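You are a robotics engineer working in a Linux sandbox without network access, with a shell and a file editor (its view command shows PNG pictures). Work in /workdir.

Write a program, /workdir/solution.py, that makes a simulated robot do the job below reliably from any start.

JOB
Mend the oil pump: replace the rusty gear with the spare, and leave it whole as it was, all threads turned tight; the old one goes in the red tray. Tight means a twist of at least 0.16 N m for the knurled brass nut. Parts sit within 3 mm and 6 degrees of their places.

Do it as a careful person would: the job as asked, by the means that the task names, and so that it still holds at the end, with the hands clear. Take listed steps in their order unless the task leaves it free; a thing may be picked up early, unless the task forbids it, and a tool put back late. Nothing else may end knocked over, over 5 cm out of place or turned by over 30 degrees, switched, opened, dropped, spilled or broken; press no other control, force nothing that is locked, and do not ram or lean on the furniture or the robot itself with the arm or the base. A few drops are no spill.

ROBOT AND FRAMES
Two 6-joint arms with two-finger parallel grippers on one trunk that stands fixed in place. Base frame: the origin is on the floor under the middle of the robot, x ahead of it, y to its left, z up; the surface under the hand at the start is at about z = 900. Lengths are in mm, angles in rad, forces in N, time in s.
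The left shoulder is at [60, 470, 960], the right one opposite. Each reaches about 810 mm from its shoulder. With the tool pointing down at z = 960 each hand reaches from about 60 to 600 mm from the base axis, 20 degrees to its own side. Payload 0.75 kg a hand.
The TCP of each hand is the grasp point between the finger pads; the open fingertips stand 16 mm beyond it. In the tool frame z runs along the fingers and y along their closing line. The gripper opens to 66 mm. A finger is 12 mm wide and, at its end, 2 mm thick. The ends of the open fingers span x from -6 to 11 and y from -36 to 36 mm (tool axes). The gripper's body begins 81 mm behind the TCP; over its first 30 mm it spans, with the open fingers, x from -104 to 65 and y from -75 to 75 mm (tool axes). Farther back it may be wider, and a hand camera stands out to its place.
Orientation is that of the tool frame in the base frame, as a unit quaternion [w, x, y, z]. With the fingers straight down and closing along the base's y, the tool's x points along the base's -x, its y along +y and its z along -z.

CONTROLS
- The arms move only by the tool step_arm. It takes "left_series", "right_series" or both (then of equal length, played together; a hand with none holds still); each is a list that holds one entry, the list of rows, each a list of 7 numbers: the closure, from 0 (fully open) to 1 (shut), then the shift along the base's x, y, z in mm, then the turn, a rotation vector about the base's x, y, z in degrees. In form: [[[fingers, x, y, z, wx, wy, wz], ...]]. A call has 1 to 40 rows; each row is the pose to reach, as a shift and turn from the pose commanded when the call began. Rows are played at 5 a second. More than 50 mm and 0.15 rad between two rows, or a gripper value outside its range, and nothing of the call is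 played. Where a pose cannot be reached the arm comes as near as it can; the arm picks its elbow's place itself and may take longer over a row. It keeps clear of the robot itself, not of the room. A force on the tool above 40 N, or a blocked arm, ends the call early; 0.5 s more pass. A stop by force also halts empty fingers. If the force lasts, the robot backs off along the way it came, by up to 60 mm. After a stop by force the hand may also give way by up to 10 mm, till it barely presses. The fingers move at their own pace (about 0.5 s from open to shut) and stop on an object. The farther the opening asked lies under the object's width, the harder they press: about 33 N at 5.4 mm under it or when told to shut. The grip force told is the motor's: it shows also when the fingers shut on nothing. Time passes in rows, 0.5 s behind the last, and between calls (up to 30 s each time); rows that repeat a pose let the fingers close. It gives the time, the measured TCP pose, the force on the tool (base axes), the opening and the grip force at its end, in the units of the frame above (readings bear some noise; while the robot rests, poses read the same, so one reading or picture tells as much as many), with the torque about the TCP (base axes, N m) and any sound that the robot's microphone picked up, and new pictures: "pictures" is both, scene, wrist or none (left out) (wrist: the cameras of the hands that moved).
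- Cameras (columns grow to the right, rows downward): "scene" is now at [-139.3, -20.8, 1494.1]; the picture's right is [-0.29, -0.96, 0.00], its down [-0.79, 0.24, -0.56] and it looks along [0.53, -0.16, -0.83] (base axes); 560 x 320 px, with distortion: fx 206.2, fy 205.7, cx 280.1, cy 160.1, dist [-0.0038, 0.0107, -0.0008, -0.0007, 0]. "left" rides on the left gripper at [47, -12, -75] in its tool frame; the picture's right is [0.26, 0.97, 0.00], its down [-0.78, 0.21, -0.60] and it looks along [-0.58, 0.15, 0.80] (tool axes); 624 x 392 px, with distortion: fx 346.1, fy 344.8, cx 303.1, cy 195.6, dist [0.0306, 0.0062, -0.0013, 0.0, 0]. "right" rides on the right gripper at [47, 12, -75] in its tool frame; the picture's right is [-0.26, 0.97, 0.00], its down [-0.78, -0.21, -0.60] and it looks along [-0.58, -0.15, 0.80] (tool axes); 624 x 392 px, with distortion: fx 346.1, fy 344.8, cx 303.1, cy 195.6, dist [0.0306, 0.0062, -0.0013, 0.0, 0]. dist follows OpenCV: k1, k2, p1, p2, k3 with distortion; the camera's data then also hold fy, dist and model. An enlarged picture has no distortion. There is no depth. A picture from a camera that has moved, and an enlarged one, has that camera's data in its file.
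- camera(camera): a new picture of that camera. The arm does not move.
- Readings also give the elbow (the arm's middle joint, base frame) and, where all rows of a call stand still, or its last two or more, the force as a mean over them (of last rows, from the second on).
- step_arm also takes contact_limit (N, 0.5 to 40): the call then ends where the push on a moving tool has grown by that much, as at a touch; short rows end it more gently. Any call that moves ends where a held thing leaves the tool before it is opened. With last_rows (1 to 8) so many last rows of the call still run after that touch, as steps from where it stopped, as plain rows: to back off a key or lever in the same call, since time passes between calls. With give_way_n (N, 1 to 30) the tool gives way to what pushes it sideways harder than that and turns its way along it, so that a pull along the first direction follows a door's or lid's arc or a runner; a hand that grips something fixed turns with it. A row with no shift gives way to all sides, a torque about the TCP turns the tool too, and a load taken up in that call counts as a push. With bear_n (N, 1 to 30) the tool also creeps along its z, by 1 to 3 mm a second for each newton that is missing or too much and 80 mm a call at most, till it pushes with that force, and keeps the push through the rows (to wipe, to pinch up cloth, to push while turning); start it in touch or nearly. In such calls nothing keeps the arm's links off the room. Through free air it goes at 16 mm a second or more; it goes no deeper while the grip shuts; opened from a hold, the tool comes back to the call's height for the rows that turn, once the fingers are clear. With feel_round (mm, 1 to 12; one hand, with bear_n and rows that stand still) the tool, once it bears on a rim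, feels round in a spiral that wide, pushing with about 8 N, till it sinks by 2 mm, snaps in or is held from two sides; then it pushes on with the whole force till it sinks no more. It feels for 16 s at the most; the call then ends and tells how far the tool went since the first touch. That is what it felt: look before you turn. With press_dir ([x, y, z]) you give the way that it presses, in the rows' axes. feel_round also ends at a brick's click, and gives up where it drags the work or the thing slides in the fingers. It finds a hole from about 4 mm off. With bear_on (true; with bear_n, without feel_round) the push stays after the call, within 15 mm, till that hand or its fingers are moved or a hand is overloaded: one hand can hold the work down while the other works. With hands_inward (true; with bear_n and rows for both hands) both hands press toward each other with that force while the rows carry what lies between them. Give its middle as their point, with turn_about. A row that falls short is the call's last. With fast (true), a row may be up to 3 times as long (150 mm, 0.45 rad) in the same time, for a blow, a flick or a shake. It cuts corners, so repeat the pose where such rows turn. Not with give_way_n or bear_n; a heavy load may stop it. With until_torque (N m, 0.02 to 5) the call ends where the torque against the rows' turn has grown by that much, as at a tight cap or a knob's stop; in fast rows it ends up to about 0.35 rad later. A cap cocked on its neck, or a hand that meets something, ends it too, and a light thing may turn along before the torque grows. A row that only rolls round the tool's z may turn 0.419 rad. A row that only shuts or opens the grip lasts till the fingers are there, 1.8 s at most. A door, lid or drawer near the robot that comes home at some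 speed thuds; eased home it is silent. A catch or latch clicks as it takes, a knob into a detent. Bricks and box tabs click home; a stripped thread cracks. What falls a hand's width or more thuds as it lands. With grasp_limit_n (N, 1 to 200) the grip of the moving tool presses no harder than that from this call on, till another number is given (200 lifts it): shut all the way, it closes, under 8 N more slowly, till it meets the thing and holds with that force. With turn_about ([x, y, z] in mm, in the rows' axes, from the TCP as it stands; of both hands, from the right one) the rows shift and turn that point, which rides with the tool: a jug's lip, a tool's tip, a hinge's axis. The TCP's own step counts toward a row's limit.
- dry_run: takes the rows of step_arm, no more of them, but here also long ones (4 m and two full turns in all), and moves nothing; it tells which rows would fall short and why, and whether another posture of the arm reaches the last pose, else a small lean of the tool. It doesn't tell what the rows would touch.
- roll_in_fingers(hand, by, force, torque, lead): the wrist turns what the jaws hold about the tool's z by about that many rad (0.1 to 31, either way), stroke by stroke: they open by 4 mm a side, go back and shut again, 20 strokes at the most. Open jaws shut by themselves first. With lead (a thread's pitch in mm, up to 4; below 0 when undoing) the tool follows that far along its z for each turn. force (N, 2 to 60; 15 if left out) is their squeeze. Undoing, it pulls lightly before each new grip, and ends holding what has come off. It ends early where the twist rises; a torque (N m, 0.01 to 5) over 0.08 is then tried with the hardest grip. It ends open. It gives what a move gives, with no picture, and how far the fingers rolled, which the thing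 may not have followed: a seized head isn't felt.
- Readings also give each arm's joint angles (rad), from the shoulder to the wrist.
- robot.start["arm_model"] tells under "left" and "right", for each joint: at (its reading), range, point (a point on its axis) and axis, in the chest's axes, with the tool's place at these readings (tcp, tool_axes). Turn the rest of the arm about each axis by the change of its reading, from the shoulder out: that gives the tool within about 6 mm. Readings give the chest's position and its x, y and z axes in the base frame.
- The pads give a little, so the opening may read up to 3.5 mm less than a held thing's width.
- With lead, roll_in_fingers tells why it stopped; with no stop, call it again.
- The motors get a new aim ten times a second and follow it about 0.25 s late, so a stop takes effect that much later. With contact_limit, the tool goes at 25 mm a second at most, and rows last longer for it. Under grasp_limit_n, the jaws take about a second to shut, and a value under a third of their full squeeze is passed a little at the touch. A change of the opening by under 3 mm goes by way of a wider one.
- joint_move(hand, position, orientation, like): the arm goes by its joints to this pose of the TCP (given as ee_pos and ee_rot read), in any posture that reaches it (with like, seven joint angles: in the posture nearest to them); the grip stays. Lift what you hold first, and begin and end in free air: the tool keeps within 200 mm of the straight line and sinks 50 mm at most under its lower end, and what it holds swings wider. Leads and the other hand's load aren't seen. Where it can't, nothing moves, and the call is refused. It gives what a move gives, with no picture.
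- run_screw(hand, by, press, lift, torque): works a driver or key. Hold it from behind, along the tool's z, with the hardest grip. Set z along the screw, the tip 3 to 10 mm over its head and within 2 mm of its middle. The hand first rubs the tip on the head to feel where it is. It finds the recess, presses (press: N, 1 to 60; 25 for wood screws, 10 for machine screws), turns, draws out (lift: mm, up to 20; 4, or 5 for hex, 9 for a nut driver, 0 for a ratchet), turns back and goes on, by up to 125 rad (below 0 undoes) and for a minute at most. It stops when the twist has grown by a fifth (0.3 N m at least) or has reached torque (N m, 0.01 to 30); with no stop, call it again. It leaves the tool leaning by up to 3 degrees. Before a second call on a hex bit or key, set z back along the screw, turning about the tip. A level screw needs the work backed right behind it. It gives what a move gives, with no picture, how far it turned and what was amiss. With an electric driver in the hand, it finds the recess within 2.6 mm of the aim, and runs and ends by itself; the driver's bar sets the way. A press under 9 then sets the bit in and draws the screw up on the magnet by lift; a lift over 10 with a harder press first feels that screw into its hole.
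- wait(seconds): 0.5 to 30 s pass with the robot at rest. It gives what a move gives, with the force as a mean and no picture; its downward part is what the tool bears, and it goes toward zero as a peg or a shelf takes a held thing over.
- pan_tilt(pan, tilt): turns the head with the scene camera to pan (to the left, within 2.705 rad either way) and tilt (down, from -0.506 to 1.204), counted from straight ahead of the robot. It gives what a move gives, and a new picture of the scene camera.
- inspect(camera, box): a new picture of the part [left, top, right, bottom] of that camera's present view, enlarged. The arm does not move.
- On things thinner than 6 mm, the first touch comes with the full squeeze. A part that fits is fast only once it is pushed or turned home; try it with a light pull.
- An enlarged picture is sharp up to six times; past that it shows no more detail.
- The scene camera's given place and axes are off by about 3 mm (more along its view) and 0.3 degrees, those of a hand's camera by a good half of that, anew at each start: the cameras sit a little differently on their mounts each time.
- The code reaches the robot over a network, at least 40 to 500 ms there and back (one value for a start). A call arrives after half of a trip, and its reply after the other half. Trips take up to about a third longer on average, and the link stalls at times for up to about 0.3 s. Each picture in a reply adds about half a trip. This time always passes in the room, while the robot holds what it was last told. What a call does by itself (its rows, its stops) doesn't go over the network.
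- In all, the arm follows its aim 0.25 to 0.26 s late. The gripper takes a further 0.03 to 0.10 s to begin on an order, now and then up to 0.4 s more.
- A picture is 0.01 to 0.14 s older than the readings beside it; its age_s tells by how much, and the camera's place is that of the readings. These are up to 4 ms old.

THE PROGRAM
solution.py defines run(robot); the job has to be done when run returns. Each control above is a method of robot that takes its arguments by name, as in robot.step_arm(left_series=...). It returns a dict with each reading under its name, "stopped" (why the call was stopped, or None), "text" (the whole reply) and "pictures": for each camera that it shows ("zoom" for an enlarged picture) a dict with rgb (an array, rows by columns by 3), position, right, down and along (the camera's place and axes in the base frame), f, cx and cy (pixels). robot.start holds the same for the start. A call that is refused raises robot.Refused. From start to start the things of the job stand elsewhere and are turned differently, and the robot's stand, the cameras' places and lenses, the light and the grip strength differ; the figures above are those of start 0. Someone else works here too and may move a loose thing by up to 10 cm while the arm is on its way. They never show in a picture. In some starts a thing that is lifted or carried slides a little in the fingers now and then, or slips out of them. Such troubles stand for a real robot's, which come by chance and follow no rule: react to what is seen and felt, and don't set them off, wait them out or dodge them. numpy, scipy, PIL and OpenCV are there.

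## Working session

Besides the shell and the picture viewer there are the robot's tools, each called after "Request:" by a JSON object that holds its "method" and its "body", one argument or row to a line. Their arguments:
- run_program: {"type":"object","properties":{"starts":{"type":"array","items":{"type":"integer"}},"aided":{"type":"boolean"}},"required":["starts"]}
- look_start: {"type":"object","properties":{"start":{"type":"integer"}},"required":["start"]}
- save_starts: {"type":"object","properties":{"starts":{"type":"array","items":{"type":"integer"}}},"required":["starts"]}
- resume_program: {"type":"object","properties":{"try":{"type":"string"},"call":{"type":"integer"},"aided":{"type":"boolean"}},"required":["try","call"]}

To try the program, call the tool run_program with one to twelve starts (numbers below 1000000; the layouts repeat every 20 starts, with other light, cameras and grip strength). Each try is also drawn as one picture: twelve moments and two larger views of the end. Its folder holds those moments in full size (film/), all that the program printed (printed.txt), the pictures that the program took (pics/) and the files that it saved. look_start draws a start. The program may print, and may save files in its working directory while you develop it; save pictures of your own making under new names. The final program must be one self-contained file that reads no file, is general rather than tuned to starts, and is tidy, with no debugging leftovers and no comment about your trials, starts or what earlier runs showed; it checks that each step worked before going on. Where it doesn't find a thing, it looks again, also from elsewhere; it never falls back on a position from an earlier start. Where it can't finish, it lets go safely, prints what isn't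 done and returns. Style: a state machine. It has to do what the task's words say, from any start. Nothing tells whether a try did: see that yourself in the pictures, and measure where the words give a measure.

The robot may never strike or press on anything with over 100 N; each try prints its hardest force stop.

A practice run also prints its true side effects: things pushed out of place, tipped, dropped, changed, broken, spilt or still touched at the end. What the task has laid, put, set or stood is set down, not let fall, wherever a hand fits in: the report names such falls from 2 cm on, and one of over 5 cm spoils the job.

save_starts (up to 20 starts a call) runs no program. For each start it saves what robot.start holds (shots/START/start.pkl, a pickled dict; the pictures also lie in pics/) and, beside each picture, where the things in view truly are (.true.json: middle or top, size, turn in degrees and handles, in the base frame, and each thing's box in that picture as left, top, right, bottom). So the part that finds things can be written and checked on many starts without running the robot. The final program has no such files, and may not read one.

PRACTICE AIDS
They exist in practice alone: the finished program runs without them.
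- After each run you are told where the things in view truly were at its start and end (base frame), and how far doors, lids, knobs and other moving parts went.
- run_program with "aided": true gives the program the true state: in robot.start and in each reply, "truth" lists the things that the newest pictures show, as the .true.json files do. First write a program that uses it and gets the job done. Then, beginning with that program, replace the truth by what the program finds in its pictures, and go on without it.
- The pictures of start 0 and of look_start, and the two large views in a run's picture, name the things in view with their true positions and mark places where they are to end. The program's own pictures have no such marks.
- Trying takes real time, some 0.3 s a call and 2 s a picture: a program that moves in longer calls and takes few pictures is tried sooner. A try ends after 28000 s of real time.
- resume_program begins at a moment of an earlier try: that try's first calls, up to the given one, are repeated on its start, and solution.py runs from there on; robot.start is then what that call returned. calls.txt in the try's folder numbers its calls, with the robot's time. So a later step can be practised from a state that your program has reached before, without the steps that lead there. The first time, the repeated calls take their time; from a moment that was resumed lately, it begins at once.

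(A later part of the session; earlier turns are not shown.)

Request:
{"method": "run_program", "body": {
  "starts": [2,7,8,9,11,12,13,14,18,19],
  "aided": true
}}

```text
start 2: the program ran to its end; ended at 2193 s after 1038 calls; force stops 0; side effects: none; picture: runs/016_start2/film.png
truly, at the start (base frame, mm): oil pump body middle [421.0, -118.0, 932.0], turned -86.0 degrees; splined driving gear middle [420.0, -100.0, 952.0], turned -86.0 degrees; spare middle [361.0, 205.0, 924.0], turned -103.0 degrees; pump cover middle [421.0, -118.0, 957.0], turned -86.0 degrees; knurled brass nut middle [382.0, -69.0, 962.0], turned -86.0 degrees; knurled brass nut middle [454.0, -64.0, 962.0], turned -86.0 degrees; knurled brass nut middle [388.0, -173.0, 962.0], turned -86.0 degrees; knurled brass nut middle [460.0, -168.0, 962.0], turned -86.0 degrees; red tray top [580.0, 150.0, 904.0], turned -108.0 degrees; spare part block middle [353.0, 107.0, 909.0], turned -85.0 degrees; steel tongs middle [416.0, -936.0, 908.0], turned -90.0 degrees; red tray middle [580.0, 150.0, 915.0], turned -108.0 degrees; pliers handle middle [541.0, -62.0, 906.0], turned to -0.0 degrees (shut 0.0, open 14.0); leaflet middle [550.0, -447.0, 1033.0], turned -92.0 degrees; circlip pliers middle [571.0, -81.0, 905.0], turned -90.0 degrees
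truly, at the end (base frame, mm): oil pump body middle [421.0, -119.0, 932.0], turned -86.0 degrees; splined driving gear middle [419.0, -101.0, 952.0], turned -86.0 degrees; pump cover middle [420.0, -119.0, 957.0], turned -86.0 degrees; knurled brass nut middle [381.0, -69.0, 962.0], turned -158.0 degrees; knurled brass nut middle [453.0, -64.0, 962.0], turned -39.0 degrees; knurled brass nut middle [388.0, -173.0, 962.0], turned -142.0 degrees; knurled brass nut middle [460.0, -168.0, 962.0], turned -164.0 degrees; rusty gear middle [580.0, 171.0, 926.0], turned -23.0 degrees; red tray top [580.0, 150.0, 904.0], turned -108.0 degrees; inspection cover middle [400.0, 460.0, 904.0], turned -90.0 degrees; leaflet middle [550.0, -447.0, 1033.0], turned -92.0 degrees; soak pan middle [615.0, 385.0, 925.0], turned -90.0 degrees; spare part block middle [353.0, 107.0, 909.0], turned -85.0 degrees; gauge lifter middle [680.0, 541.0, 1011.0], slid to -0.0 (shut 0.0, open 20.0)
truly, parts that move: pliers handle turns from 0 (shut) to 14 (open) degrees: -0 at the start, -0 to -0 on the way, -0 at the end; gauge lifter slides from 0 (shut) to 20 (open) mm: -0 at the start, -0 to -0 on the way, -0 at the end; spanners drawer slides from 0 (shut) to 400 (open) mm: 0 at the start, 0 to 0 on the way, 0 at the end; hosed input shaft turns from 0 (shut) to 360 (open) degrees: -0 at the start, -0 to -0 on the way, -0 at the end
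[402] SCRAP_GEAR: the rusty gear is not where it was
[411] SCRAP_GEAR: the rusty gear is not where it was
[1038] The pump is mended and the rusty gear is in the red tray.

start 7: the program ran to its end; ended at 2019 s after 824 calls; force stops 0; side effects: op cover on the floor; op nut1 is still touched; picture: runs/016_start7/film.png
truly, at the start (base frame, mm): oil pump body middle [453.0, -101.0, 932.0], turned -72.0 degrees; splined driving gear middle [447.0, -84.0, 952.0], turned -72.0 degrees; spare middle [472.0, 195.0, 924.0], turned 172.0 degrees; pump cover middle [453.0, -101.0, 957.0], turned -72.0 degrees; knurled brass nut middle [402.0, -63.0, 962.0], turned -72.0 degrees; knurled brass nut middle [471.0, -41.0, 962.0], turned -72.0 degrees; knurled brass nut middle [435.0, -162.0, 962.0], turned -72.0 degrees; knurled brass nut middle [503.0, -139.0, 962.0], turned -72.0 degrees; red tray top [636.0, 142.0, 904.0], turned -102.0 degrees; spare part block middle [449.0, 82.0, 909.0], turned -96.0 degrees; steel tongs middle [465.0, -936.0, 908.0], turned -90.0 degrees; leaflet middle [592.0, -472.0, 1033.0], turned -92.0 degrees; pliers handle middle [591.0, -63.0, 906.0], turned to -0.0 degrees (shut 0.0, open 14.0); red tray middle [636.0, 142.0, 915.0], turned -102.0 degrees
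truly, at the end (base frame, mm): oil pump body middle [453.0, -101.0, 932.0], turned -72.0 degrees; splined driving gear middle [447.0, -85.0, 952.0], turned -72.0 degrees; spare middle [459.0, -118.0, 941.0], turned 154.0 degrees; pump cover middle [350.0, 136.0, 11.0], turned 171.0 degrees; knurled brass nut middle [377.0, -201.0, 909.0], turned -136.0 degrees; knurled brass nut middle [381.0, -201.0, 1024.0], turned -77.0 degrees; knurled brass nut middle [409.0, -235.0, 909.0], turned -144.0 degrees; knurled brass nut middle [449.0, -187.0, 922.0], turned -72.0 degrees; rusty gear middle [637.0, 158.0, 928.0], turned -37.0 degrees; red tray top [637.0, 142.0, 904.0], turned -102.0 degrees; pliers handle middle [591.0, -63.0, 906.0], turned to -0.0 degrees (shut 0.0, open 14.0); inspection cover middle [450.0, 460.0, 904.0], turned -90.0 degrees; circlip pliers middle [621.0, -81.0, 905.0], turned -90.0 degrees; spare part block middle [449.0, 82.0, 909.0], turned -96.0 degrees; neutral switch middle [689.0, -147.0, 910.0], turned -135.0 degrees; washer middle [690.0, -188.0, 901.0], turned -90.0 degrees
truly, parts that move: pliers handle turns from 0 (shut) to 14 (open) degrees: -0 at the start, -0 to -0 on the way, -0 at the end; spanners drawer slides from 0 (shut) to 400 (open) mm: 0 at the start, 0 to 0 on the way, 0 at the end; hosed input shaft turns from 0 (shut) to 360 (open) degrees: -0 at the start, -0 to -0 on the way, -0 at the end
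[170] UNDO_NUT: test release
[171] the nut 2 slipped out of the fingers
[182] UNDO_NUT: the nut 2 is not where it was
[194] UNDO_NUT: no hand can take the nut 2 as it lies
[200] UNDO_NUT: the right hand finds no grasp on the nut 2
[205] UNDO_NUT: no hand can take the nut 2 as it lies
[211] UNDO_NUT: the right hand finds no grasp on the nut 2
[649] FIT_COVER: test release
[650] the cover slipped out of the fingers
[657] FIT_NUT: the right hand finds no grasp on the nut 1
[677] FIT_NUT: the nut 1 met nothing to rest on where it should
[686] FIT_NUT: the nut 1 met nothing to rest on where it should
[695] FIT_NUT: the nut 1 met nothing to rest on where it should
[704] FIT_NUT: the nut 1 met nothing to rest on where it should
[713] FIT_NUT: the nut 1 met nothing to rest on where it should
[722] FIT_NUT: the nut 1 met nothing to rest on where it should
[731] FIT_NUT: the nut 1 met nothing to rest on where it should
[740] FIT_NUT: the nut 1 met nothing to rest on where it should
[745] FIT_NUT: the right hand cannot set the nut 1 down there
[754] FIT_NUT: the nut 1 met nothing to rest on where it should
[759] FIT_NUT: the right hand cannot set the nut 1 down there
[768] FIT_NUT: the nut 1 met nothing to rest on where it should
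[778] FIT_NUT: the nut 1 met nothing to rest on where it should
[783] FIT_NUT: the right hand cannot set the nut 1 down there
[786] FIT_NUT: there is no room to set the nut 1 down
[789] FIT_NUT: there is no room to set the nut 1 down
[792] FIT_NUT: there is no room to set the nut 1 down
[794] FIT_NUT: there is no room to set the nut 1 down
[796] FIT_NUT: there is no room to set the nut 1 down
[798] FIT_NUT: there is no room to set the nut 1 down
[800] FIT_NUT: there is no room to set the nut 1 down
[802] FIT_NUT: there is no room to set the nut 1 down
[804] FIT_NUT: there is no room to set the nut 1 down
[806] INSPECT: there is no room to set the nut 1 down
[808] INSPECT: there is no room to set the nut 1 down
[810] INSPECT: there is no room to set the nut 1 down
[812] INSPECT: there is no room to set the nut 1 down
[814] INSPECT: there is no room to set the nut 1 down
[816] INSPECT: there is no room to set the nut 1 down
[824] Not done: FIT_NUT nut 1, FIT_NUT nut 2, FIT_NUT nut 3, FIT_NUT nut 4, INSPECT

start 8: the program ran to its end; ended at 1410 s after 795 calls; force stops 0; side effects: none; picture: runs/016_start8/film.png
truly, at the start (base frame, mm): oil pump body middle [338.0, -126.0, 932.0], turned -102.0 degrees; splined driving gear middle [341.0, -108.0, 952.0], turned -102.0 degrees; spare middle [464.0, -27.0, 924.0], turned 174.0 degrees; pump cover middle [338.0, -126.0, 957.0], turned -102.0 degrees; knurled brass nut middle [313.0, -68.0, 962.0], turned -102.0 degrees; knurled brass nut middle [383.0, -82.0, 962.0], turned -102.0 degrees; knurled brass nut middle [292.0, -170.0, 962.0], turned -102.0 degrees; knurled brass nut middle [362.0, -184.0, 962.0], turned -102.0 degrees; red tray top [508.0, 109.0, 904.0], turned -63.0 degrees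; gauge needle middle [602.0, 517.0, 1063.0], turned to -0.0 degrees (shut 0.0, open 270.0); inspection cover middle [350.0, 410.0, 904.0], turned -90.0 degrees; gauge lifter middle [630.0, 491.0, 1011.0], slid to -0.0 (shut 0.0, open 20.0); soak pan middle [565.0, 335.0, 925.0], turned -90.0 degrees; pliers handle middle [491.0, -113.0, 906.0], turned to -0.0 degrees (shut 0.0, open 14.0); dial gauge middle [645.0, 510.0, 1005.0], turned -90.0 degrees; circlip pliers middle [521.0, -131.0, 905.0], turned -90.0 degrees
truly, at the end (base frame, mm): oil pump body middle [338.0, -126.0, 932.0], turned -102.0 degrees; splined driving gear middle [341.0, -109.0, 952.0], turned -102.0 degrees; pump cover middle [338.0, -126.0, 957.0], turned -102.0 degrees; knurled brass nut middle [313.0, -68.0, 962.0], turned -16.0 degrees; knurled brass nut middle [383.0, -82.0, 962.0], turned -53.0 degrees; knurled brass nut middle [292.0, -170.0, 962.0], turned 167.0 degrees; knurled brass nut middle [362.0, -184.0, 962.0], turned -90.0 degrees; rusty gear middle [494.0, 118.0, 928.0], turned -9.0 degrees; red tray top [508.0, 109.0, 904.0], turned -63.0 degrees; inspection cover middle [350.0, 410.0, 904.0], turned -90.0 degrees; leaflet middle [509.0, -522.0, 1033.0], turned -88.0 degrees; gauge lifter middle [630.0, 491.0, 1011.0], slid to -0.0 (shut 0.0, open 20.0); soak pan middle [565.0, 335.0, 925.0], turned -90.0 degrees; dial gauge middle [645.0, 510.0, 1005.0], turned -90.0 degrees; spare part block middle [345.0, 94.0, 909.0], turned -110.0 degrees
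truly, parts that move: gauge needle turns from 0 (shut) to 270 (open) degrees: -0 at the start, -0 to -0 on the way, -0 at the end; gauge lifter slides from 0 (shut) to 20 (open) mm: -0 at the start, -0 to -0 on the way, -0 at the end; pliers handle turns from 0 (shut) to 14 (open) degrees: -0 at the start, -0 to -0 on the way, -0 at the end
[642] FIT_NUT: test release
[643] the nut 4 slipped out of the fingers
[795] The pump is mended and the rusty gear is in the red tray.

start 9: the program ran to its end; ended at 794 s after 450 calls; force stops 0; side effects: none; picture: runs/016_start9/film.png
truly, at the start (base frame, mm): oil pump body middle [455.0, -123.0, 932.0], turned -86.0 degrees; splined driving gear middle [454.0, -105.0, 952.0], turned -86.0 degrees; spare middle [357.0, 44.0, 924.0], turned 114.0 degrees; pump cover middle [455.0, -123.0, 957.0], turned -86.0 degrees; knurled brass nut middle [416.0, -73.0, 962.0], turned -86.0 degrees; knurled brass nut middle [487.0, -68.0, 962.0], turned -86.0 degrees; knurled brass nut middle [422.0, -177.0, 962.0], turned -86.0 degrees; knurled brass nut middle [494.0, -172.0, 962.0], turned -86.0 degrees; red tray top [601.0, 124.0, 904.0], turned -81.0 degrees; spare part block middle [453.0, 46.0, 909.0], turned -92.0 degrees; red tray middle [601.0, 124.0, 915.0], turned -81.0 degrees; inspection cover middle [450.0, 410.0, 904.0], turned -90.0 degrees; pliers handle middle [591.0, -113.0, 906.0], turned to -0.0 degrees (shut 0.0, open 14.0); leaflet middle [605.0, -497.0, 1033.0], turned -91.0 degrees; steel tongs middle [465.0, -986.0, 908.0], turned -90.0 degrees
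truly, at the end (base frame, mm): oil pump body middle [455.0, -123.0, 932.0], turned -86.0 degrees; splined driving gear middle [454.0, -104.0, 952.0], turned -87.0 degrees; spare middle [357.0, 44.0, 924.0], turned 114.0 degrees; pump cover middle [463.0, -253.0, 935.0], turned -92.0 degrees; knurled brass nut middle [443.0, -262.0, 911.0], turned -152.0 degrees; knurled brass nut middle [461.0, -339.0, 909.0], turned -109.0 degrees; knurled brass nut middle [436.0, -232.0, 909.0], turned -53.0 degrees; knurled brass nut middle [397.0, -281.0, 909.0], turned -149.0 degrees; rusty gear middle [456.0, -141.0, 941.0], turned -70.0 degrees; red tray top [601.0, 124.0, 904.0], turned -81.0 degrees; inspection cover middle [450.0, 410.0, 904.0], turned -90.0 degrees; leaflet middle [605.0, -497.0, 1033.0], turned -91.0 degrees
truly, parts that move: pliers handle turns from 0 (shut) to 14 (open) degrees: -0 at the start, -0 to -0 on the way, -0 at the end
[178] UNDO_NUT: test release
[179] the nut 3 slipped out of the fingers
[374] LIFT_COVER: test release
[375] the cover slipped out of the fingers
[389] LIFT_COVER: the fingers shut to 6 mm on the cover
[403] LIFT_COVER: the fingers shut to 7 mm on the cover
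[418] LIFT_COVER: the fingers shut to 5 mm on the cover
[431] LIFT_COVER: the fingers shut to 4 mm on the cover
[446] LIFT_COVER: the fingers shut to 5 mm on the cover
[450] Not done: LIFT_COVER cover, SCRAP_GEAR rusty gear, FIT_GEAR spare, FIT_NUT nut 1, FIT_NUT nut 2, FIT_NUT nut 3, FIT_NUT nut 4, INSPECT

start 11: the program ran to its end; ended at 2661 s after 1297 calls; force stops 0; side effects: none; picture: runs/016_start11/film.png
truly, at the start (base frame, mm): oil pump body middle [443.0, -92.0, 932.0], turned -81.0 degrees; splined driving gear middle [440.0, -75.0, 952.0], turned -81.0 degrees; spare middle [290.0, -131.0, 924.0], turned -157.0 degrees; pump cover middle [443.0, -92.0, 957.0], turned -81.0 degrees; knurled brass nut middle [399.0, -47.0, 962.0], turned -81.0 degrees; knurled brass nut middle [470.0, -35.0, 962.0], turned -81.0 degrees; knurled brass nut middle [415.0, -149.0, 962.0], turned -81.0 degrees; knurled brass nut middle [486.0, -138.0, 962.0], turned -81.0 degrees; red tray top [586.0, 160.0, 904.0], turned -62.0 degrees; inspection cover middle [400.0, 460.0, 904.0], turned -90.0 degrees; pliers handle middle [541.0, -63.0, 906.0], turned to -0.0 degrees (shut 0.0, open 14.0); spare part block middle [414.0, 129.0, 909.0], turned -98.0 degrees; soak pan middle [615.0, 385.0, 925.0], turned -90.0 degrees; gauge lifter middle [680.0, 541.0, 1011.0], slid to -0.0 (shut 0.0, open 20.0); circlip pliers middle [571.0, -81.0, 905.0], turned -90.0 degrees; leaflet middle [543.0, -439.0, 1033.0], turned -89.0 degrees
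truly, at the end (base frame, mm): oil pump body middle [443.0, -92.0, 932.0], turned -81.0 degrees; splined driving gear middle [440.0, -74.0, 952.0], turned -81.0 degrees; pump cover middle [443.0, -92.0, 957.0], turned -81.0 degrees; knurled brass nut middle [347.0, -178.0, 909.0], turned 170.0 degrees; knurled brass nut middle [470.0, -35.0, 962.0], turned -54.0 degrees; knurled brass nut middle [415.0, -149.0, 962.0], turned -118.0 degrees; knurled brass nut middle [486.0, -138.0, 962.0], turned -35.0 degrees; rusty gear middle [573.0, 170.0, 928.0], turned -57.0 degrees; red tray top [586.0, 160.0, 904.0], turned -62.0 degrees; inspection cover middle [400.0, 460.0, 904.0], turned -90.0 degrees; leaflet middle [543.0, -439.0, 1033.0], turned -89.0 degrees; soak pan middle [615.0, 385.0, 925.0], turned -90.0 degrees; spare part block middle [414.0, 129.0, 909.0], turned -98.0 degrees; gauge lifter middle [680.0, 541.0, 1011.0], slid to -0.0 (shut 0.0, open 20.0)
truly, parts that move: pliers handle turns from 0 (shut) to 14 (open) degrees: -0 at the start, -0 to -0 on the way, -0 at the end; gauge lifter slides from 0 (shut) to 20 (open) mm: -0 at the start, -0 to -0 on the way, -0 at the end; bolted input shaft turns from 0 (shut) to 360 (open) degrees: 0 at the start, 0 to 0 on the way, 0 at the end; spanners drawer slides from 0 (shut) to 400 (open) mm: 0 at the start, 0 to 0 on the way, 0 at the end; hosed input shaft turns from 0 (shut) to 360 (open) degrees: -0 at the start, -0 to -0 on the way, -0 at the end
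[676] FIT_NUT: test release
[677] the nut 1 slipped out of the fingers
[729] FIT_NUT: the nut 1 does not stay in one place
[751] FIT_NUT: the nut 1 does not stay in one place
[773] FIT_NUT: the nut 1 does not stay in one place
[796] FIT_NUT: the nut 1 does not stay in one place
[819] FIT_NUT: the nut 1 does not stay in one place
[1096] FIT_NUT: the fingers shut to 0 mm on the nut 4
[1297] Not done: FIT_NUT nut 1

start 12: the program ran to its end; ended at 1286 s after 785 calls; force stops 0; side effects: none; picture: runs/016_start12/film.png
truly, at the start (base frame, mm): oil pump body middle [376.0, -130.0, 932.0], turned -83.0 degrees; splined driving gear middle [374.0, -112.0, 952.0], turned -83.0 degrees; spare middle [511.0, -37.0, 924.0], turned 48.0 degrees; pump cover middle [376.0, -130.0, 957.0], turned -83.0 degrees; knurled brass nut middle [334.0, -83.0, 962.0], turned -83.0 degrees; knurled brass nut middle [406.0, -74.0, 962.0], turned -83.0 degrees; knurled brass nut middle [346.0, -186.0, 962.0], turned -83.0 degrees; knurled brass nut middle [418.0, -178.0, 962.0], turned -83.0 degrees; red tray top [552.0, 113.0, 904.0], turned -89.0 degrees; spare part block middle [373.0, 129.0, 909.0], turned -75.0 degrees; pliers handle middle [541.0, -62.0, 906.0], turned to -0.0 degrees (shut 0.0, open 14.0); red tray middle [552.0, 113.0, 915.0], turned -89.0 degrees; circlip pliers middle [571.0, -81.0, 905.0], turned -90.0 degrees; neutral switch middle [639.0, -146.0, 910.0], turned -135.0 degrees; breather middle [642.0, -167.0, 907.0], turned 37.0 degrees; washer middle [640.0, -188.0, 901.0], turned -90.0 degrees
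truly, at the end (base frame, mm): oil pump body middle [376.0, -130.0, 932.0], turned -83.0 degrees; splined driving gear middle [374.0, -113.0, 952.0], turned -82.0 degrees; spare middle [378.0, -148.0, 941.0], turned 50.0 degrees; pump cover middle [376.0, -131.0, 957.0], turned -83.0 degrees; knurled brass nut middle [334.0, -83.0, 962.0], turned -158.0 degrees; knurled brass nut middle [406.0, -74.0, 962.0], turned 17.0 degrees; knurled brass nut middle [346.0, -186.0, 962.0], turned -133.0 degrees; knurled brass nut middle [418.0, -178.0, 962.0], turned -64.0 degrees; rusty gear middle [551.0, 125.0, 928.0], turned -119.0 degrees; red tray top [552.0, 113.0, 904.0], turned -89.0 degrees; inspection cover middle [400.0, 460.0, 904.0], turned -90.0 degrees; leaflet middle [553.0, -473.0, 1033.0], turned -92.0 degrees; soak pan middle [615.0, 385.0, 925.0], turned -90.0 degrees; spare part block middle [373.0, 129.0, 909.0], turned -75.0 degrees; gauge lifter middle [680.0, 541.0, 1011.0], slid to -0.0 (shut 0.0, open 20.0)
truly, parts that move: pliers handle turns from 0 (shut) to 14 (open) degrees: -0 at the start, -0 to -0 on the way, -0 at the end; gauge lifter slides from 0 (shut) to 20 (open) mm: -0 at the start, -0 to -0 on the way, -0 at the end; spanners drawer slides from 0 (shut) to 400 (open) mm: 0 at the start, 0 to 0 on the way, 0 at the end
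[785] The pump is mended and the rusty gear is in the red tray.

start 13: the program ran to its end; ended at 2809 s after 1388 calls; force stops 0; side effects: none; picture: runs/016_start13/film.png
truly, at the start (base frame, mm): oil pump body middle [366.0, -34.0, 932.0], turned -88.0 degrees; splined driving gear middle [365.0, -16.0, 952.0], turned -88.0 degrees; spare middle [493.0, -27.0, 924.0], turned -179.0 degrees; pump cover middle [366.0, -34.0, 957.0], turned -88.0 degrees; knurled brass nut middle [328.0, 17.0, 962.0], turned -88.0 degrees; knurled brass nut middle [400.0, 19.0, 962.0], turned -88.0 degrees; knurled brass nut middle [331.0, -87.0, 962.0], turned -88.0 degrees; knurled brass nut middle [403.0, -85.0, 962.0], turned -88.0 degrees; red tray top [589.0, 249.0, 904.0], turned -114.0 degrees; spare part block middle [421.0, 203.0, 909.0], turned -61.0 degrees; pliers handle middle [541.0, 38.0, 906.0], turned to -0.0 degrees (shut 0.0, open 14.0); circlip pliers middle [571.0, 19.0, 905.0], turned -90.0 degrees; red tray middle [589.0, 249.0, 915.0], turned -114.0 degrees; leaflet middle [556.0, -367.0, 1033.0], turned -90.0 degrees; neutral switch middle [639.0, -46.0, 910.0], turned -135.0 degrees; washer middle [640.0, -88.0, 901.0], turned -90.0 degrees
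truly, at the end (base frame, mm): oil pump body middle [365.0, -34.0, 932.0], turned -88.0 degrees; splined driving gear middle [365.0, -16.0, 952.0], turned -87.0 degrees; pump cover middle [365.0, -34.0, 957.0], turned -88.0 degrees; knurled brass nut middle [328.0, 16.0, 962.0], turned -39.0 degrees; knurled brass nut middle [400.0, 19.0, 962.0], turned 21.0 degrees; knurled brass nut middle [331.0, -87.0, 962.0], turned -146.0 degrees; knurled brass nut middle [403.0, -85.0, 962.0], turned -76.0 degrees; rusty gear middle [591.0, 234.0, 928.0], turned -30.0 degrees; red tray top [589.0, 249.0, 904.0], turned -114.0 degrees; inspection cover middle [400.0, 560.0, 904.0], turned -90.0 degrees; leaflet middle [556.0, -367.0, 1033.0], turned -90.0 degrees; spare part block middle [421.0, 203.0, 909.0], turned -61.0 degrees; soak pan middle [615.0, 485.0, 925.0], turned -90.0 degrees
truly, parts that move: pliers handle turns from 0 (shut) to 14 (open) degrees: -0 at the start, -0 to -0 on the way, -0 at the end; spanners drawer slides from 0 (shut) to 400 (open) mm: 0 at the start, 0 to 0 on the way, 0 at the end; bearings drawer slides from 0 (shut) to 400 (open) mm: 0 at the start, 0 to 0 on the way, 0 at the end
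[559] FIT_GEAR: test release
[560] the spare slipped out of the fingers
[574] FIT_GEAR: the right hand finds no grasp on the spare
[637] FIT_GEAR: the spare catches 19 mm over its seat
[663] FIT_GEAR: the spare catches 19 mm over its seat
[693] FIT_GEAR: the spare catches 17 mm over its seat
[782] FIT_NUT: the nut 1 met nothing to rest on where it should
[1074] FIT_NUT: test release
[1076] the nut 4 slipped out of the fingers
[1388] The pump is mended and the rusty gear is in the red tray.

start 14: the program ran to its end; ended at 1229 s after 786 calls; force stops 0; side effects: none; picture: runs/016_start14/film.png
truly, at the start (base frame, mm): oil pump body middle [351.0, -158.0, 932.0], turned -103.0 degrees; splined driving gear middle [355.0, -140.0, 952.0], turned -103.0 degrees; spare middle [260.0, 63.0, 924.0], turned -126.0 degrees; pump cover middle [351.0, -158.0, 957.0], turned -103.0 degrees; knurled brass nut middle [327.0, -99.0, 962.0], turned -103.0 degrees; knurled brass nut middle [397.0, -115.0, 962.0], turned -103.0 degrees; knurled brass nut middle [304.0, -200.0, 962.0], turned -103.0 degrees; knurled brass nut middle [374.0, -216.0, 962.0], turned -103.0 degrees; red tray top [517.0, 83.0, 904.0], turned -107.0 degrees; gauge needle middle [602.0, 517.0, 1063.0], turned to -0.0 degrees (shut 0.0, open 270.0); inspection cover middle [350.0, 410.0, 904.0], turned -90.0 degrees; gauge lifter middle [630.0, 491.0, 1011.0], slid to -0.0 (shut 0.0, open 20.0); soak pan middle [565.0, 335.0, 925.0], turned -90.0 degrees; pliers handle middle [491.0, -112.0, 906.0], turned to -0.0 degrees (shut 0.0, open 14.0); dial gauge middle [645.0, 510.0, 1005.0], turned -90.0 degrees; circlip pliers middle [521.0, -131.0, 905.0], turned -90.0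 degrees
truly, at the end (base frame, mm): oil pump body middle [351.0, -158.0, 932.0], turned -103.0 degrees; splined driving gear middle [354.0, -140.0, 952.0], turned -102.0 degrees; pump cover middle [350.0, -158.0, 957.0], turned -103.0 degrees; knurled brass nut middle [397.0, -115.0, 962.0], turned -2.0 degrees; knurled brass nut middle [304.0, -200.0, 962.0], turned -165.0 degrees; knurled brass nut middle [374.0, -216.0, 962.0], turned -74.0 degrees; rusty gear middle [516.0, 99.0, 928.0], turned -76.0 degrees; red tray top [517.0, 83.0, 904.0], turned -107.0 degrees; inspection cover middle [350.0, 410.0, 904.0], turned -90.0 degrees; leaflet middle [489.0, -518.0, 1033.0], turned -88.0 degrees; bolted input shaft middle [635.0, -484.0, 1112.0], turned to 0.0 degrees (shut 0.0, open 360.0); gauge lifter middle [630.0, 491.0, 1011.0], slid to -0.0 (shut 0.0, open 20.0); soak pan middle [565.0, 335.0, 925.0], turned -90.0 degrees; dial gauge middle [645.0, 510.0, 1005.0], turned -90.0 degrees
truly, parts that move: gauge needle turns from 0 (shut) to 270 (open) degrees: -0 at the start, -0 to -0 on the way, -0 at the end; gauge lifter slides from 0 (shut) to 20 (open) mm: -0 at the start, -0 to -0 on the way, -0 at the end; pliers handle turns from 0 (shut) to 14 (open) degrees: -0 at the start, -0 to -0 on the way, -0 at the end; bolted input shaft turns from 0 (shut) to 360 (open) degrees: 0 at the start, 0 to 0 on the way, 0 at the end; spanners drawer slides from 0 (shut) to 400 (open) mm: 0 at the start, 0 to 0 on the way, 0 at the end; hosed input shaft turns from 0 (shut) to 360 (open) degrees: -0 at the start, -0 to -0 on the way, -0 at the end
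[62] UNDO_NUT: test release
[63] the nut 1 slipped out of the fingers
[101] FIND: the nut 1 is nowhere to be seen
[138] FIND: the nut 1 is nowhere to be seen
[650] FIT_NUT: test release
[651] the nut 4 slipped out of the fingers
[786] Not done: FIT_NUT nut 1

start 18: the program ran to its end; ended at 2118 s after 1188 calls; force stops 0; side effects: none; picture: runs/016_start18/film.png
truly, at the start (base frame, mm): oil pump body middle [446.0, -97.0, 932.0], turned -82.0 degrees; splined driving gear middle [444.0, -79.0, 952.0], turned -82.0 degrees; spare middle [435.0, 209.0, 924.0], turned 111.0 degrees; pump cover middle [446.0, -97.0, 957.0], turned -82.0 degrees; knurled brass nut middle [403.0, -50.0, 962.0], turned -82.0 degrees; knurled brass nut middle [475.0, -40.0, 962.0], turned -82.0 degrees; knurled brass nut middle [418.0, -153.0, 962.0], turned -82.0 degrees; knurled brass nut middle [489.0, -143.0, 962.0], turned -82.0 degrees; red tray top [572.0, 161.0, 904.0], turned -81.0 degrees; spare part block middle [357.0, 93.0, 909.0], turned -93.0 degrees; pliers handle middle [541.0, -62.0, 906.0], turned to -0.0 degrees (shut 0.0, open 14.0); circlip pliers middle [571.0, -81.0, 905.0], turned -90.0 degrees; red tray middle [572.0, 161.0, 915.0], turned -81.0 degrees; neutral switch middle [639.0, -146.0, 910.0], turned -135.0 degrees; breather middle [642.0, -167.0, 907.0], turned 37.0 degrees; washer middle [640.0, -188.0, 901.0], turned -90.0 degrees
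truly, at the end (base frame, mm): oil pump body middle [446.0, -97.0, 932.0], turned -82.0 degrees; splined driving gear middle [444.0, -79.0, 952.0], turned -82.0 degrees; spare middle [449.0, -114.0, 941.0], turned 114.0 degrees; pump cover middle [446.0, -97.0, 957.0], turned -82.0 degrees; knurled brass nut middle [403.0, -50.0, 962.0], turned 163.0 degrees; knurled brass nut middle [475.0, -40.0, 962.0], turned -71.0 degrees; knurled brass nut middle [418.0, -153.0, 962.0], turned -106.0 degrees; knurled brass nut middle [489.0, -143.0, 962.0], turned 176.0 degrees; rusty gear middle [566.0, 173.0, 928.0], turned -58.0 degrees; red tray top [572.0, 161.0, 904.0], turned -81.0 degrees; inspection cover middle [400.0, 460.0, 904.0], turned -90.0 degrees; leaflet middle [573.0, -472.0, 1033.0], turned -90.0 degrees; soak pan middle [615.0, 385.0, 925.0], turned -90.0 degrees
truly, parts that move: pliers handle turns from 0 (shut) to 14 (open) degrees: -0 at the start, -0 to -0 on the way, -0 at the end; gauge lifter slides from 0 (shut) to 20 (open) mm: -0 at the start, -0 to -0 on the way, -0 at the end
[64] UNDO_NUT: test release
[65] the nut 1 slipped out of the fingers
[212] UNDO_NUT: test release
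[213] the nut 3 slipped out of the fingers
[515] FIT_GEAR: the spare is not where it was
[1188] The pump is mended and the rusty gear is in the red tray.

start 19: the program ran to its end; ended at 2064 s after 985 calls; force stops 0; side effects: none; picture: runs/016_start19/film.png
truly, at the start (base frame, mm): oil pump body middle [445.0, -127.0, 932.0], turned -81.0 degrees; splined driving gear middle [442.0, -109.0, 952.0], turned -81.0 degrees; spare middle [368.0, 40.0, 922.0], turned 129.0 degrees; pump cover middle [445.0, -127.0, 957.0], turned -81.0 degrees; knurled brass nut middle [400.0, -81.0, 962.0], turned -81.0 degrees; knurled brass nut middle [471.0, -70.0, 962.0], turned -81.0 degrees; knurled brass nut middle [418.0, -184.0, 962.0], turned -81.0 degrees; knurled brass nut middle [489.0, -172.0, 962.0], turned -81.0 degrees; red tray top [625.0, 149.0, 904.0], turned -111.0 degrees; spare part block middle [438.0, 84.0, 909.0], turned -84.0 degrees; pliers handle middle [591.0, -63.0, 906.0], turned to -0.0 degrees (shut 0.0, open 14.0); steel tongs middle [465.0, -936.0, 908.0], turned -90.0 degrees; red tray middle [625.0, 149.0, 915.0], turned -111.0 degrees; circlip pliers middle [621.0, -81.0, 905.0], turned -90.0 degrees; leaflet middle [593.0, -459.0, 1033.0], turned -91.0 degrees
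truly, at the end (base frame, mm): oil pump body middle [444.0, -127.0, 932.0], turned -81.0 degrees; splined driving gear middle [442.0, -109.0, 952.0], turned -81.0 degrees; spare middle [448.0, -144.0, 941.0], turned 175.0 degrees; pump cover middle [444.0, -127.0, 957.0], turned -81.0 degrees; knurled brass nut middle [400.0, -81.0, 962.0], turned -170.0 degrees; knurled brass nut middle [471.0, -70.0, 962.0], turned -61.0 degrees; knurled brass nut middle [417.0, -184.0, 962.0], turned -134.0 degrees; knurled brass nut middle [489.0, -172.0, 962.0], turned -41.0 degrees; rusty gear middle [628.0, 164.0, 928.0], turned -61.0 degrees; red tray top [625.0, 148.0, 904.0], turned -111.0 degrees; inspection cover middle [450.0, 460.0, 904.0], turned -90.0 degrees; leaflet middle [593.0, -459.0, 1033.0], turned -91.0 degrees
truly, parts that move: pliers handle turns from 0 (shut) to 14 (open) degrees: -0 at the start, -0 to -0 on the way, -0 at the end; spanners drawer slides from 0 (shut) to 400 (open) mm: 0 at the start, 0 to 0 on the way, 0 at the end; bearings drawer slides from 0 (shut) to 400 (open) mm: 0 at the start, 0 to 0 on the way, 0 at the end; hosed input shaft turns from 0 (shut) to 360 (open) degrees: -0 at the start, -0 to -0 on the way, -0 at the end
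[985] The pump is mended and the rusty gear is in the red tray.
```

```bash
cd /workdir && cat lg.sh && for s in 2 7 8 9 11 12 13 14 18 19; do echo "-- $s: $(grep -c '>>' runs/016_start$s/log.txt) $(grep 'TEST RELEASE' runs/016_start$s/log.txt | cut -c1-70 | tr '\n' ';') $(grep '==' runs/016_start$s/log.txt | tail -1)"; done; W=190 ./lg.sh 016_start2 385 425 "probe\|settle"
```

```text
#!/bin/bash
# lg.sh run from to [exclude regex]
awk -v a=$2 -v b=$3 '$1>=a && $1<=b' /workdir/runs/$1/log.txt | grep -Ev "${4:-  T |travel}" | sed -E 's/ +/ /g; s/\[ /[/g; s/ \]/]/g; s/ bias.*//; s/([0-9]\.[0-9])[0-9]/\1/g' | cut -c1-${W:-150}
-- 2: 0  1037 2184.2 == FINISH  cpu 119
-- 7: 1  169  418.7 !! TEST RELEASE nut 2 [ 463.39 -178.67  976.88]; 648 1494.3 !! TEST RELEASE cover [ 429.31 -194.03 1008.  ];  818 1979.4 == FINISH  cpu 332
-- 8: 1  641 1128.5 !! TEST RELEASE nut 4 [ 372.57 -302.52 1006.  ];  794 1405.1 == FINISH  cpu 66
-- 9: 0  177  326.8 !! TEST RELEASE nut 3 [ 438.62 -231.36  959.59]; 373  673.3 !! TEST RELEASE cover [ 453.16 -144.29 1002.81];  449  789.0 == FINISH  cpu 35
-- 11: 0  675 1313.8 !! TEST RELEASE nut 1 [ 359.92 -149.26  981.14]; 1296 2654.8 == FINISH  cpu 107
-- 12: 0   784 1281.4 == FINISH  cpu 63
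-- 13: 1  558 1134.0 !! TEST RELEASE spare [ 466.38  -32.34 1003.65];1073 2170.4 !! TEST RELEASE nut 4 [372.98  47.21 980.5 ]; 1387 2803.7 == FINISH  cpu 157
-- 14: 2   61  118.4 !! TEST RELEASE nut 1 [ 262.5  -207.46  979.76]; 649 1012.0 !! TEST RELEASE nut 4 [ 311.61 -332.55  991.36];  785 1224.7 == FINISH  cpu 68
-- 18: 0   63  132.8 !! TEST RELEASE nut 1 [376.06 -64.49 978.58]; 211  424.1 !! TEST RELEASE nut 3 [ 383.78 -216.38  951.  ]; 1187 2113.2 == FINISH  cpu 91
-- 19: 0   984 2057.2 == FINISH  cpu 85
 386 830.6 T splined:420,-101,952,y-86,t0 spare:361,205,924,y-103,t0 cover:368,-357,911,y179,t0 nut:408,-247,909,y-119,t0 nut:380,-277,909,y-100,t0 nut:319,-127,909,y-118,t0 nut:347,-246,909
 386 830.6 watch rusty gear 79 0.4 slid 85 0.5 [0.0 -0. -0.0 -0.0 0.0 -0.0]
 388 834.8 probe 952.8 gone 0.8 lag -6.1 push 2.2 [1.7 -1.7]
 389 836.0 probe 949.4 gone 3.4 lag -7.0 push 1.9 [1.8 -1.3]
 390 837.2 probe 949.4 gone 0.0 lag -4.6 push 2.7 [1.9 -1.2]
 391 838.4 probe 949.3 gone 0.1 lag -2.2 push 3.7 [1.6 -1.6]
 392 839.6 probe 949.3 gone -0.0 lag 0.3 push 5.3 [1.7 -1.5]
 393 840.8 probe 949.3 gone 0.0 lag 2.7 push 7.2 [1.7 -1.3]
 394 842.0 probe 949.3 gone -0.0 lag 5.2 push 5.9 [1.3 -1.9]
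 398 847.5 T splined:420,-101,952,y-86,t0 spare:361,205,924,y-103,t0 cover:368,-357,911,y179,t0 nut:408,-247,909,y-119,t0 nut:380,-277,909,y-100,t0 nut:319,-127,909,y-118,t0 nut:347,-246,909
 398 847.5 sight rusty gear 141 0.6 [-0.2 0.1 1.8 0.7 -0.4 0.4]
 398 847.5 s1 took [-0.0 -0.0 -0.5 -0.0 0.0 -0.] thing [-0.3 -0. 0.2 0.0 -0.0 0.4]
 398 847.5 right travel to [260. -470. 1140.] room 20 of 1
 400 854.7 left travel to [322. 13. 994.] room 24 of 1
 402 859.4 T splined:420,-101,952,y-86,t0 spare:361,205,924,y-103,t0 cover:368,-357,911,y179,t0 nut:408,-247,909,y-119,t0 nut:380,-277,909,y-100,t0 nut:319,-127,909,y-118,t0 nut:347,-246,909
 402 859.4 sight rusty gear 21 0.1 [9.4 -8.1 13.5 -0.1 -0.3 1.5]
 402 859.4 identify rusty gear at [328. 2. 924.]: 22 0.1 [324.2 -24.8 923.1] 44
 402 859.4 !! SCRAP_GEAR: the rusty gear is not where it was
 405 868.5 == FIND rusty gear cpu 35
 405 868.5 left travel to [260. 470. 1140.] room 30 of 1
 408 874.7 identify rusty gear at [302. -78. 924.]: 99 0.6 [302.9 -79.2 923.3] 40
 408 874.7 == SCRAP_GEAR rusty gear cpu 38
 409 880.8 left travel to [297. -70. 987.] room 25 of 1
 411 886.8 T splined:420,-101,952,y-86,t0 spare:361,205,924,y-103,t0 cover:368,-357,911,y179,t0 nut:408,-247,909,y-119,t0 nut:380,-277,909,y-100,t0 nut:319,-127,909,y-118,t0 nut:347,-246,909
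 411 886.8 sight rusty gear 69 0.4 [5.2 7.0 -11.2 1.0 -7.2 6.1]
 411 886.8 identify rusty gear at [303. -79. 923.]: 42 0.1 [308.3 -80.6 925.5] 42
 411 886.8 identify rusty gear at [315. -102. 924.]: 46 0.2 [318.9 -84.1 920.6] 42
 411 886.8 identify rusty gear at [332. -185. 924.]: 25 0.2 [339.0 -213.4 924.6] 2
 411 886.8 identify rusty gear at [375. -310. 924.]: 18 0.2 [352.7 -248.3 919.5] 91
 411 886.8 !! SCRAP_GEAR: the rusty gear is not where it was
 414 903.1 == FIND rusty gear cpu 49
 414 903.1 left travel to [260. 470. 1140.] room 31 of 1
 417 910.4 identify rusty gear at [302. -78. 924.]: 94 0.5 [302.9 -79.2 923.2] 40
 418 910.4 identify rusty gear at [390. 442. 924.]: 29 0.1 [400.4 431.1 917.7] 128
 419 910.4 identify rusty gear at [275. -590. 924.]: 57 0.3 [269.0 -577.5 919.6] 124
 420 910.4 identify rusty gear at [272. -692. 924.]: 67 0.3 [269.0 -678.1 919.5] 123
 421 910.4 identify rusty gear at [365. -728. 924.]: 21 0.1 [362.9 -747.3 923.9] 0
 421 910.4 == SCRAP_GEAR rusty gear cpu 60
 422 926.0 left travel to [298. -70. 987.] room 24 of 1
 424 931.8 T splined:420,-101,952,y-86,t0 spare:361,205,924,y-103,t0 cover:368,-357,911,y179,t0 nut:408,-247,909,y-119,t0 nut:380,-277,909,y-100,t0 nut:319,-127,909,y-118,t0 nut:347,-246,909
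 424 931.8 sight rusty gear 77 0.4 [3.4 9.7 -7.3 2.6 -1.1 2.2]
 424 931.8 identify rusty gear at [303. -79. 923.]: 66 0.3 [304.1 -66.5 922.3] 41
 424 931.8 s2 took [0.4 -0.6 7.9 -0.9 -0.4 0.0] thing [4.1 8. 0.9 0.8 -1.3 2.4]
 424 931.8 left picks rusty gear lean 64 roll -0.4 effort 63
```

```bash
cd /workdir && cat mont.py && ls runs/016_start2/v_04[0-3]* runs/016_start7/v_01[7-9]* runs/016_start7/v_02[01]* | tr '\n' ' '; python mont.py v/a.png 2 runs/016_start2/v_0411_sight.jpg runs/016_start2/v_0424_sight.jpg $(ls runs/016_start7/v_018*sight* | head -1) $(ls runs/016_start7/v_019*sight* | head -1); W=170 ./lg.sh 016_start7 169 212 "probe\|settle\|  T \|travel"
```

```text
import sys,cv2,numpy as np
out=sys.argv[1]; n=int(sys.argv[2]); ims=[cv2.imread(f) for f in sys.argv[3:]]
H=max(i.shape[0] for i in ims); W=max(i.shape[1] for i in ims)
ims=[cv2.copyMakeBorder(i,0,H-i.shape[0],0,W-i.shape[1],cv2.BORDER_CONSTANT) for i in ims]
for i,f in zip(ims,sys.argv[3:]): cv2.putText(i,f.split('/')[-1][:-4],(2,12),0,0.45,(0,255,0),1)
while len(ims)%n: ims.append(ims[0]*0)
cv2.imwrite(out,np.vstack([np.hstack(ims[i:i+n]) for i in range(0,len(ims),n)]))
runs/016_start2/v_0402_sight.jpg runs/016_start2/v_0411_sight.jpg runs/016_start2/v_0424_sight.jpg runs/016_start2/v_0427_sight.jpg runs/016_start2/v_0433_watch.jpg runs/016_start2/v_0436_watch.jpg runs/016_start2/v_0437_sight.jpg runs/016_start2/v_0439_watch.jpg runs/016_start7/v_0176_anchor.jpg runs/016_start7/v_0176_gauge.jpg runs/016_start7/v_0182_anchor.jpg runs/016_start7/v_0182_sight.jpg runs/016_start7/v_0187_anchor.jpg runs/016_start7/v_0187_gauge.jpg runs/016_start7/v_0194_anchor.jpg runs/016_start7/v_0194_sight.jpg runs/016_start7/v_0200_anchor.jpg runs/016_start7/v_0200_sight.jpg runs/016_start7/v_0205_anchor.jpg runs/016_start7/v_0205_sight.jpg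 runs/016_start7/v_0211_anchor.jpg runs/016_start7/v_0211_sight.jpg runs/016_start7/v_0218_anchor.jpg runs/016_start7/v_0218_gauge.jpg  169 418.7 !! TEST RELEASE nut 2 [463.3 -178.6 976.8]
 170 420.1 !! UNDO_NUT: test release
 171 421.6 !! the nut 2 slipped out of the fingers
 174 426.2 == FIND nut 2 cpu 12
 174 426.2 right travel to [477. -159. 1043.] room 20 of 1
 176 429.1 T splined:447,-84,952,y-72,t0 spare:472,195,924,y172,t0 cover:453,-101,957,y-72,t0 nut:379,-202,909,y-132,t0 nut:471,-41,962,y-72,t0 nut:435,-162,962,y-72,t0 n
 176 429.1 anchor 164 0.7 s1 saw [0.2 0.1 -0.6 -0.0 0.1 -0.3] took [0.2 0.0 -0.4 0. 0.0 -0.1]
 176 429.1 gauge nut 2 1 0.1 [-0.0 -0.0 11.3 0.0 -0.0 0.2]
 176 429.1 right travel to [260. -470. 1140.] room 22 of 1
 179 435.9 identify nut 2 at [495. -178. 909.]: 3 0.9 [490.4 -176.6 910.8] 90
 180 435.9 identify nut 2 at [462. -192. 909.]: 27 0.7 [448.3 -185.1 922.2] 91
 180 435.9 == UNDO_NUT nut 2 cpu 13
 180 435.9 right travel to [416. -209. 1012.] room 20 of 1
 182 447.5 T splined:447,-84,952,y-72,t0 spare:472,195,924,y172,t0 cover:453,-101,957,y-72,t0 nut:379,-202,909,y-132,t0 nut:471,-41,962,y-72,t0 nut:435,-162,962,y-72,t0 n
 182 447.5 anchor 50 0.9 s1 saw [0.6 1.2 -1.4 0.2 -0.0 -0.] took [0.2 0.9 0.3 0.1 -0.0 0.]
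 182 447.5 sight nut 2 10 0.8 [1.6 -0.9 0.2 0.3 -0.4 0.9]
 182 447.5 identify nut 2 at [452. -192. 909.]: 6 0.7 [447.7 -187.2 920.0] 0
 182 447.5 !! UNDO_NUT: the nut 2 is not where it was
 185 452.7 == FIND nut 2 cpu 19
 185 452.7 right travel to [477. -159. 1043.] room 20 of 1
 187 454.9 T splined:447,-84,952,y-72,t0 spare:472,195,924,y172,t0 cover:453,-101,957,y-72,t0 nut:379,-202,909,y-132,t0 nut:471,-41,962,y-72,t0 nut:435,-162,962,y-72,t0 n
 187 454.9 anchor 180 0.7 s1 saw [-0.1 -0.4 0.0 -0.3 -0.0 -0.1] took [0.0 -0.6 -0.1 -0.1 0.0 -0.0]
 187 454.9 gauge nut 2 4 0.1 [-0.0 -0.0 11.1 0.0 -0.0 0.0]
 187 454.9 right travel to [260. -470. 1140.] room 20 of 1
 190 461.8 identify nut 2 at [385. -200. 909.]: 38 0.8 [378.3 -200.0 909.4] 0
 191 461.8 identify nut 2 at [495. -178. 909.]: 3 0.9 [490.4 -176.6 910.8] 90
 192 461.8 identify nut 2 at [462. -192. 909.]: 27 0.7 [448.3 -185.2 922.2] 90
 192 461.8 == UNDO_NUT nut 2 cpu 20
 192 461.8 right travel to [416. -209. 1012.] room 21 of 1
 194 472.3 T splined:447,-84,952,y-72,t0 spare:472,195,924,y172,t0 cover:453,-101,957,y-72,t0 nut:379,-202,909,y-132,t0 nut:471,-41,962,y-72,t0 nut:435,-162,962,y-72,t0 n
 194 472.3 anchor 90 0.7 s0 saw [0.1 0.0 -0.6 0.1 -0. -0.0] took [0.0 0.1 -0.1 0.0 0.0 -0.0]
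 194 472.3 sight nut 2 30 0.7 [0.4 -0.7 2.5 0.7 -0.7 1.6]
 194 472.3 identify nut 2 at [458. -185. 909.]: 28 0.7 [448.7 -186.2 924.7] 91
 194 472.3 !! UNDO_NUT: no hand can take the nut 2 as it lies
 197 478.7 == UNDO_NUT nut 2 cpu 24
 198 489.0 right travel to [441. -211. 975.] room 16 of 1
 200 492.7 T splined:447,-84,952,y-72,t0 spare:472,195,924,y172,t0 cover:453,-101,957,y-72,t0 nut:379,-202,909,y-132,t0 nut:471,-41,962,y-72,t0 nut:435,-162,962,y-72,t0 n
 200 492.7 anchor 152 0.5 s2 saw [0.0 -0.2 0.5 0.1 0.4 0.1] took [-0.1 -0.1 0.3 0.0 0.1 0.0]
 200 492.7 sight nut 2 57 0.8 [0. 0.2 0.7 -0.7 0.1 -0.1]
 200 492.7 s2 took [0.0 0.0 -0.0 0. -0. -0.0] thing [0.9 0.5 -2.8 0. 2.3 0.1]
 200 492.7 !! UNDO_NUT: the right hand finds no grasp on the nut 2
 203 504.7 == UNDO_NUT nut 2 cpu 39
 203 504.7 right travel to [417. -210. 1012.] room 20 of 1
 205 512.2 T splined:447,-84,952,y-72,t0 spare:472,195,924,y172,t0 cover:453,-101,957,y-72,t0 nut:379,-202,909,y-132,t0 nut:471,-41,962,y-72,t0 nut:435,-162,962,y-72,t0 n
 205 512.2 anchor 155 0.6 s1 saw [0.6 -0.1 -0.1 0.0 0.1 0.1] took [0.2 -0.0 -0.0 -0.0 -0.0 0.0]
 205 512.2 sight nut 2 39 0.7 [-1.4 -0.7 4.1 2.1 -1.8 0.0]
 205 512.2 identify nut 2 at [455. -182. 909.]: 38 0.7 [448.2 -186.4 926.0] 91
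 205 512.2 !! UNDO_NUT: no hand can take the nut 2 as it lies
 208 518.9 == UNDO_NUT nut 2 cpu 43
 209 523.7 right travel to [427. -210. 973.] room 20 of 1
 211 528.6 T splined:447,-84,952,y-72,t0 spare:472,195,924,y172,t0 cover:453,-101,957,y-72,t0 nut:379,-202,909,y-132,t0 nut:471,-41,962,y-72,t0 nut:435,-162,962,y-72,t0 n
 211 528.6 anchor 167 0.7 s3 saw [0.7 0.0 -1.4 -0.1 0.0 0.3] took [0.2 0.0 -0.7 -0.0 0.0 0.0]
 211 528.6 sight nut 2 54 0.7 [1.0 0.7 -1.2 1.4 1.5 -0.1]
 211 528.6 s1 took [0.0 0.0 -0.1 -0.0 0.0 0.] thing [1.8 0.8 -4.3 -0.3 2.2 -0.0]
 211 528.6 !! UNDO_NUT: the right hand finds no grasp on the nut 2
```

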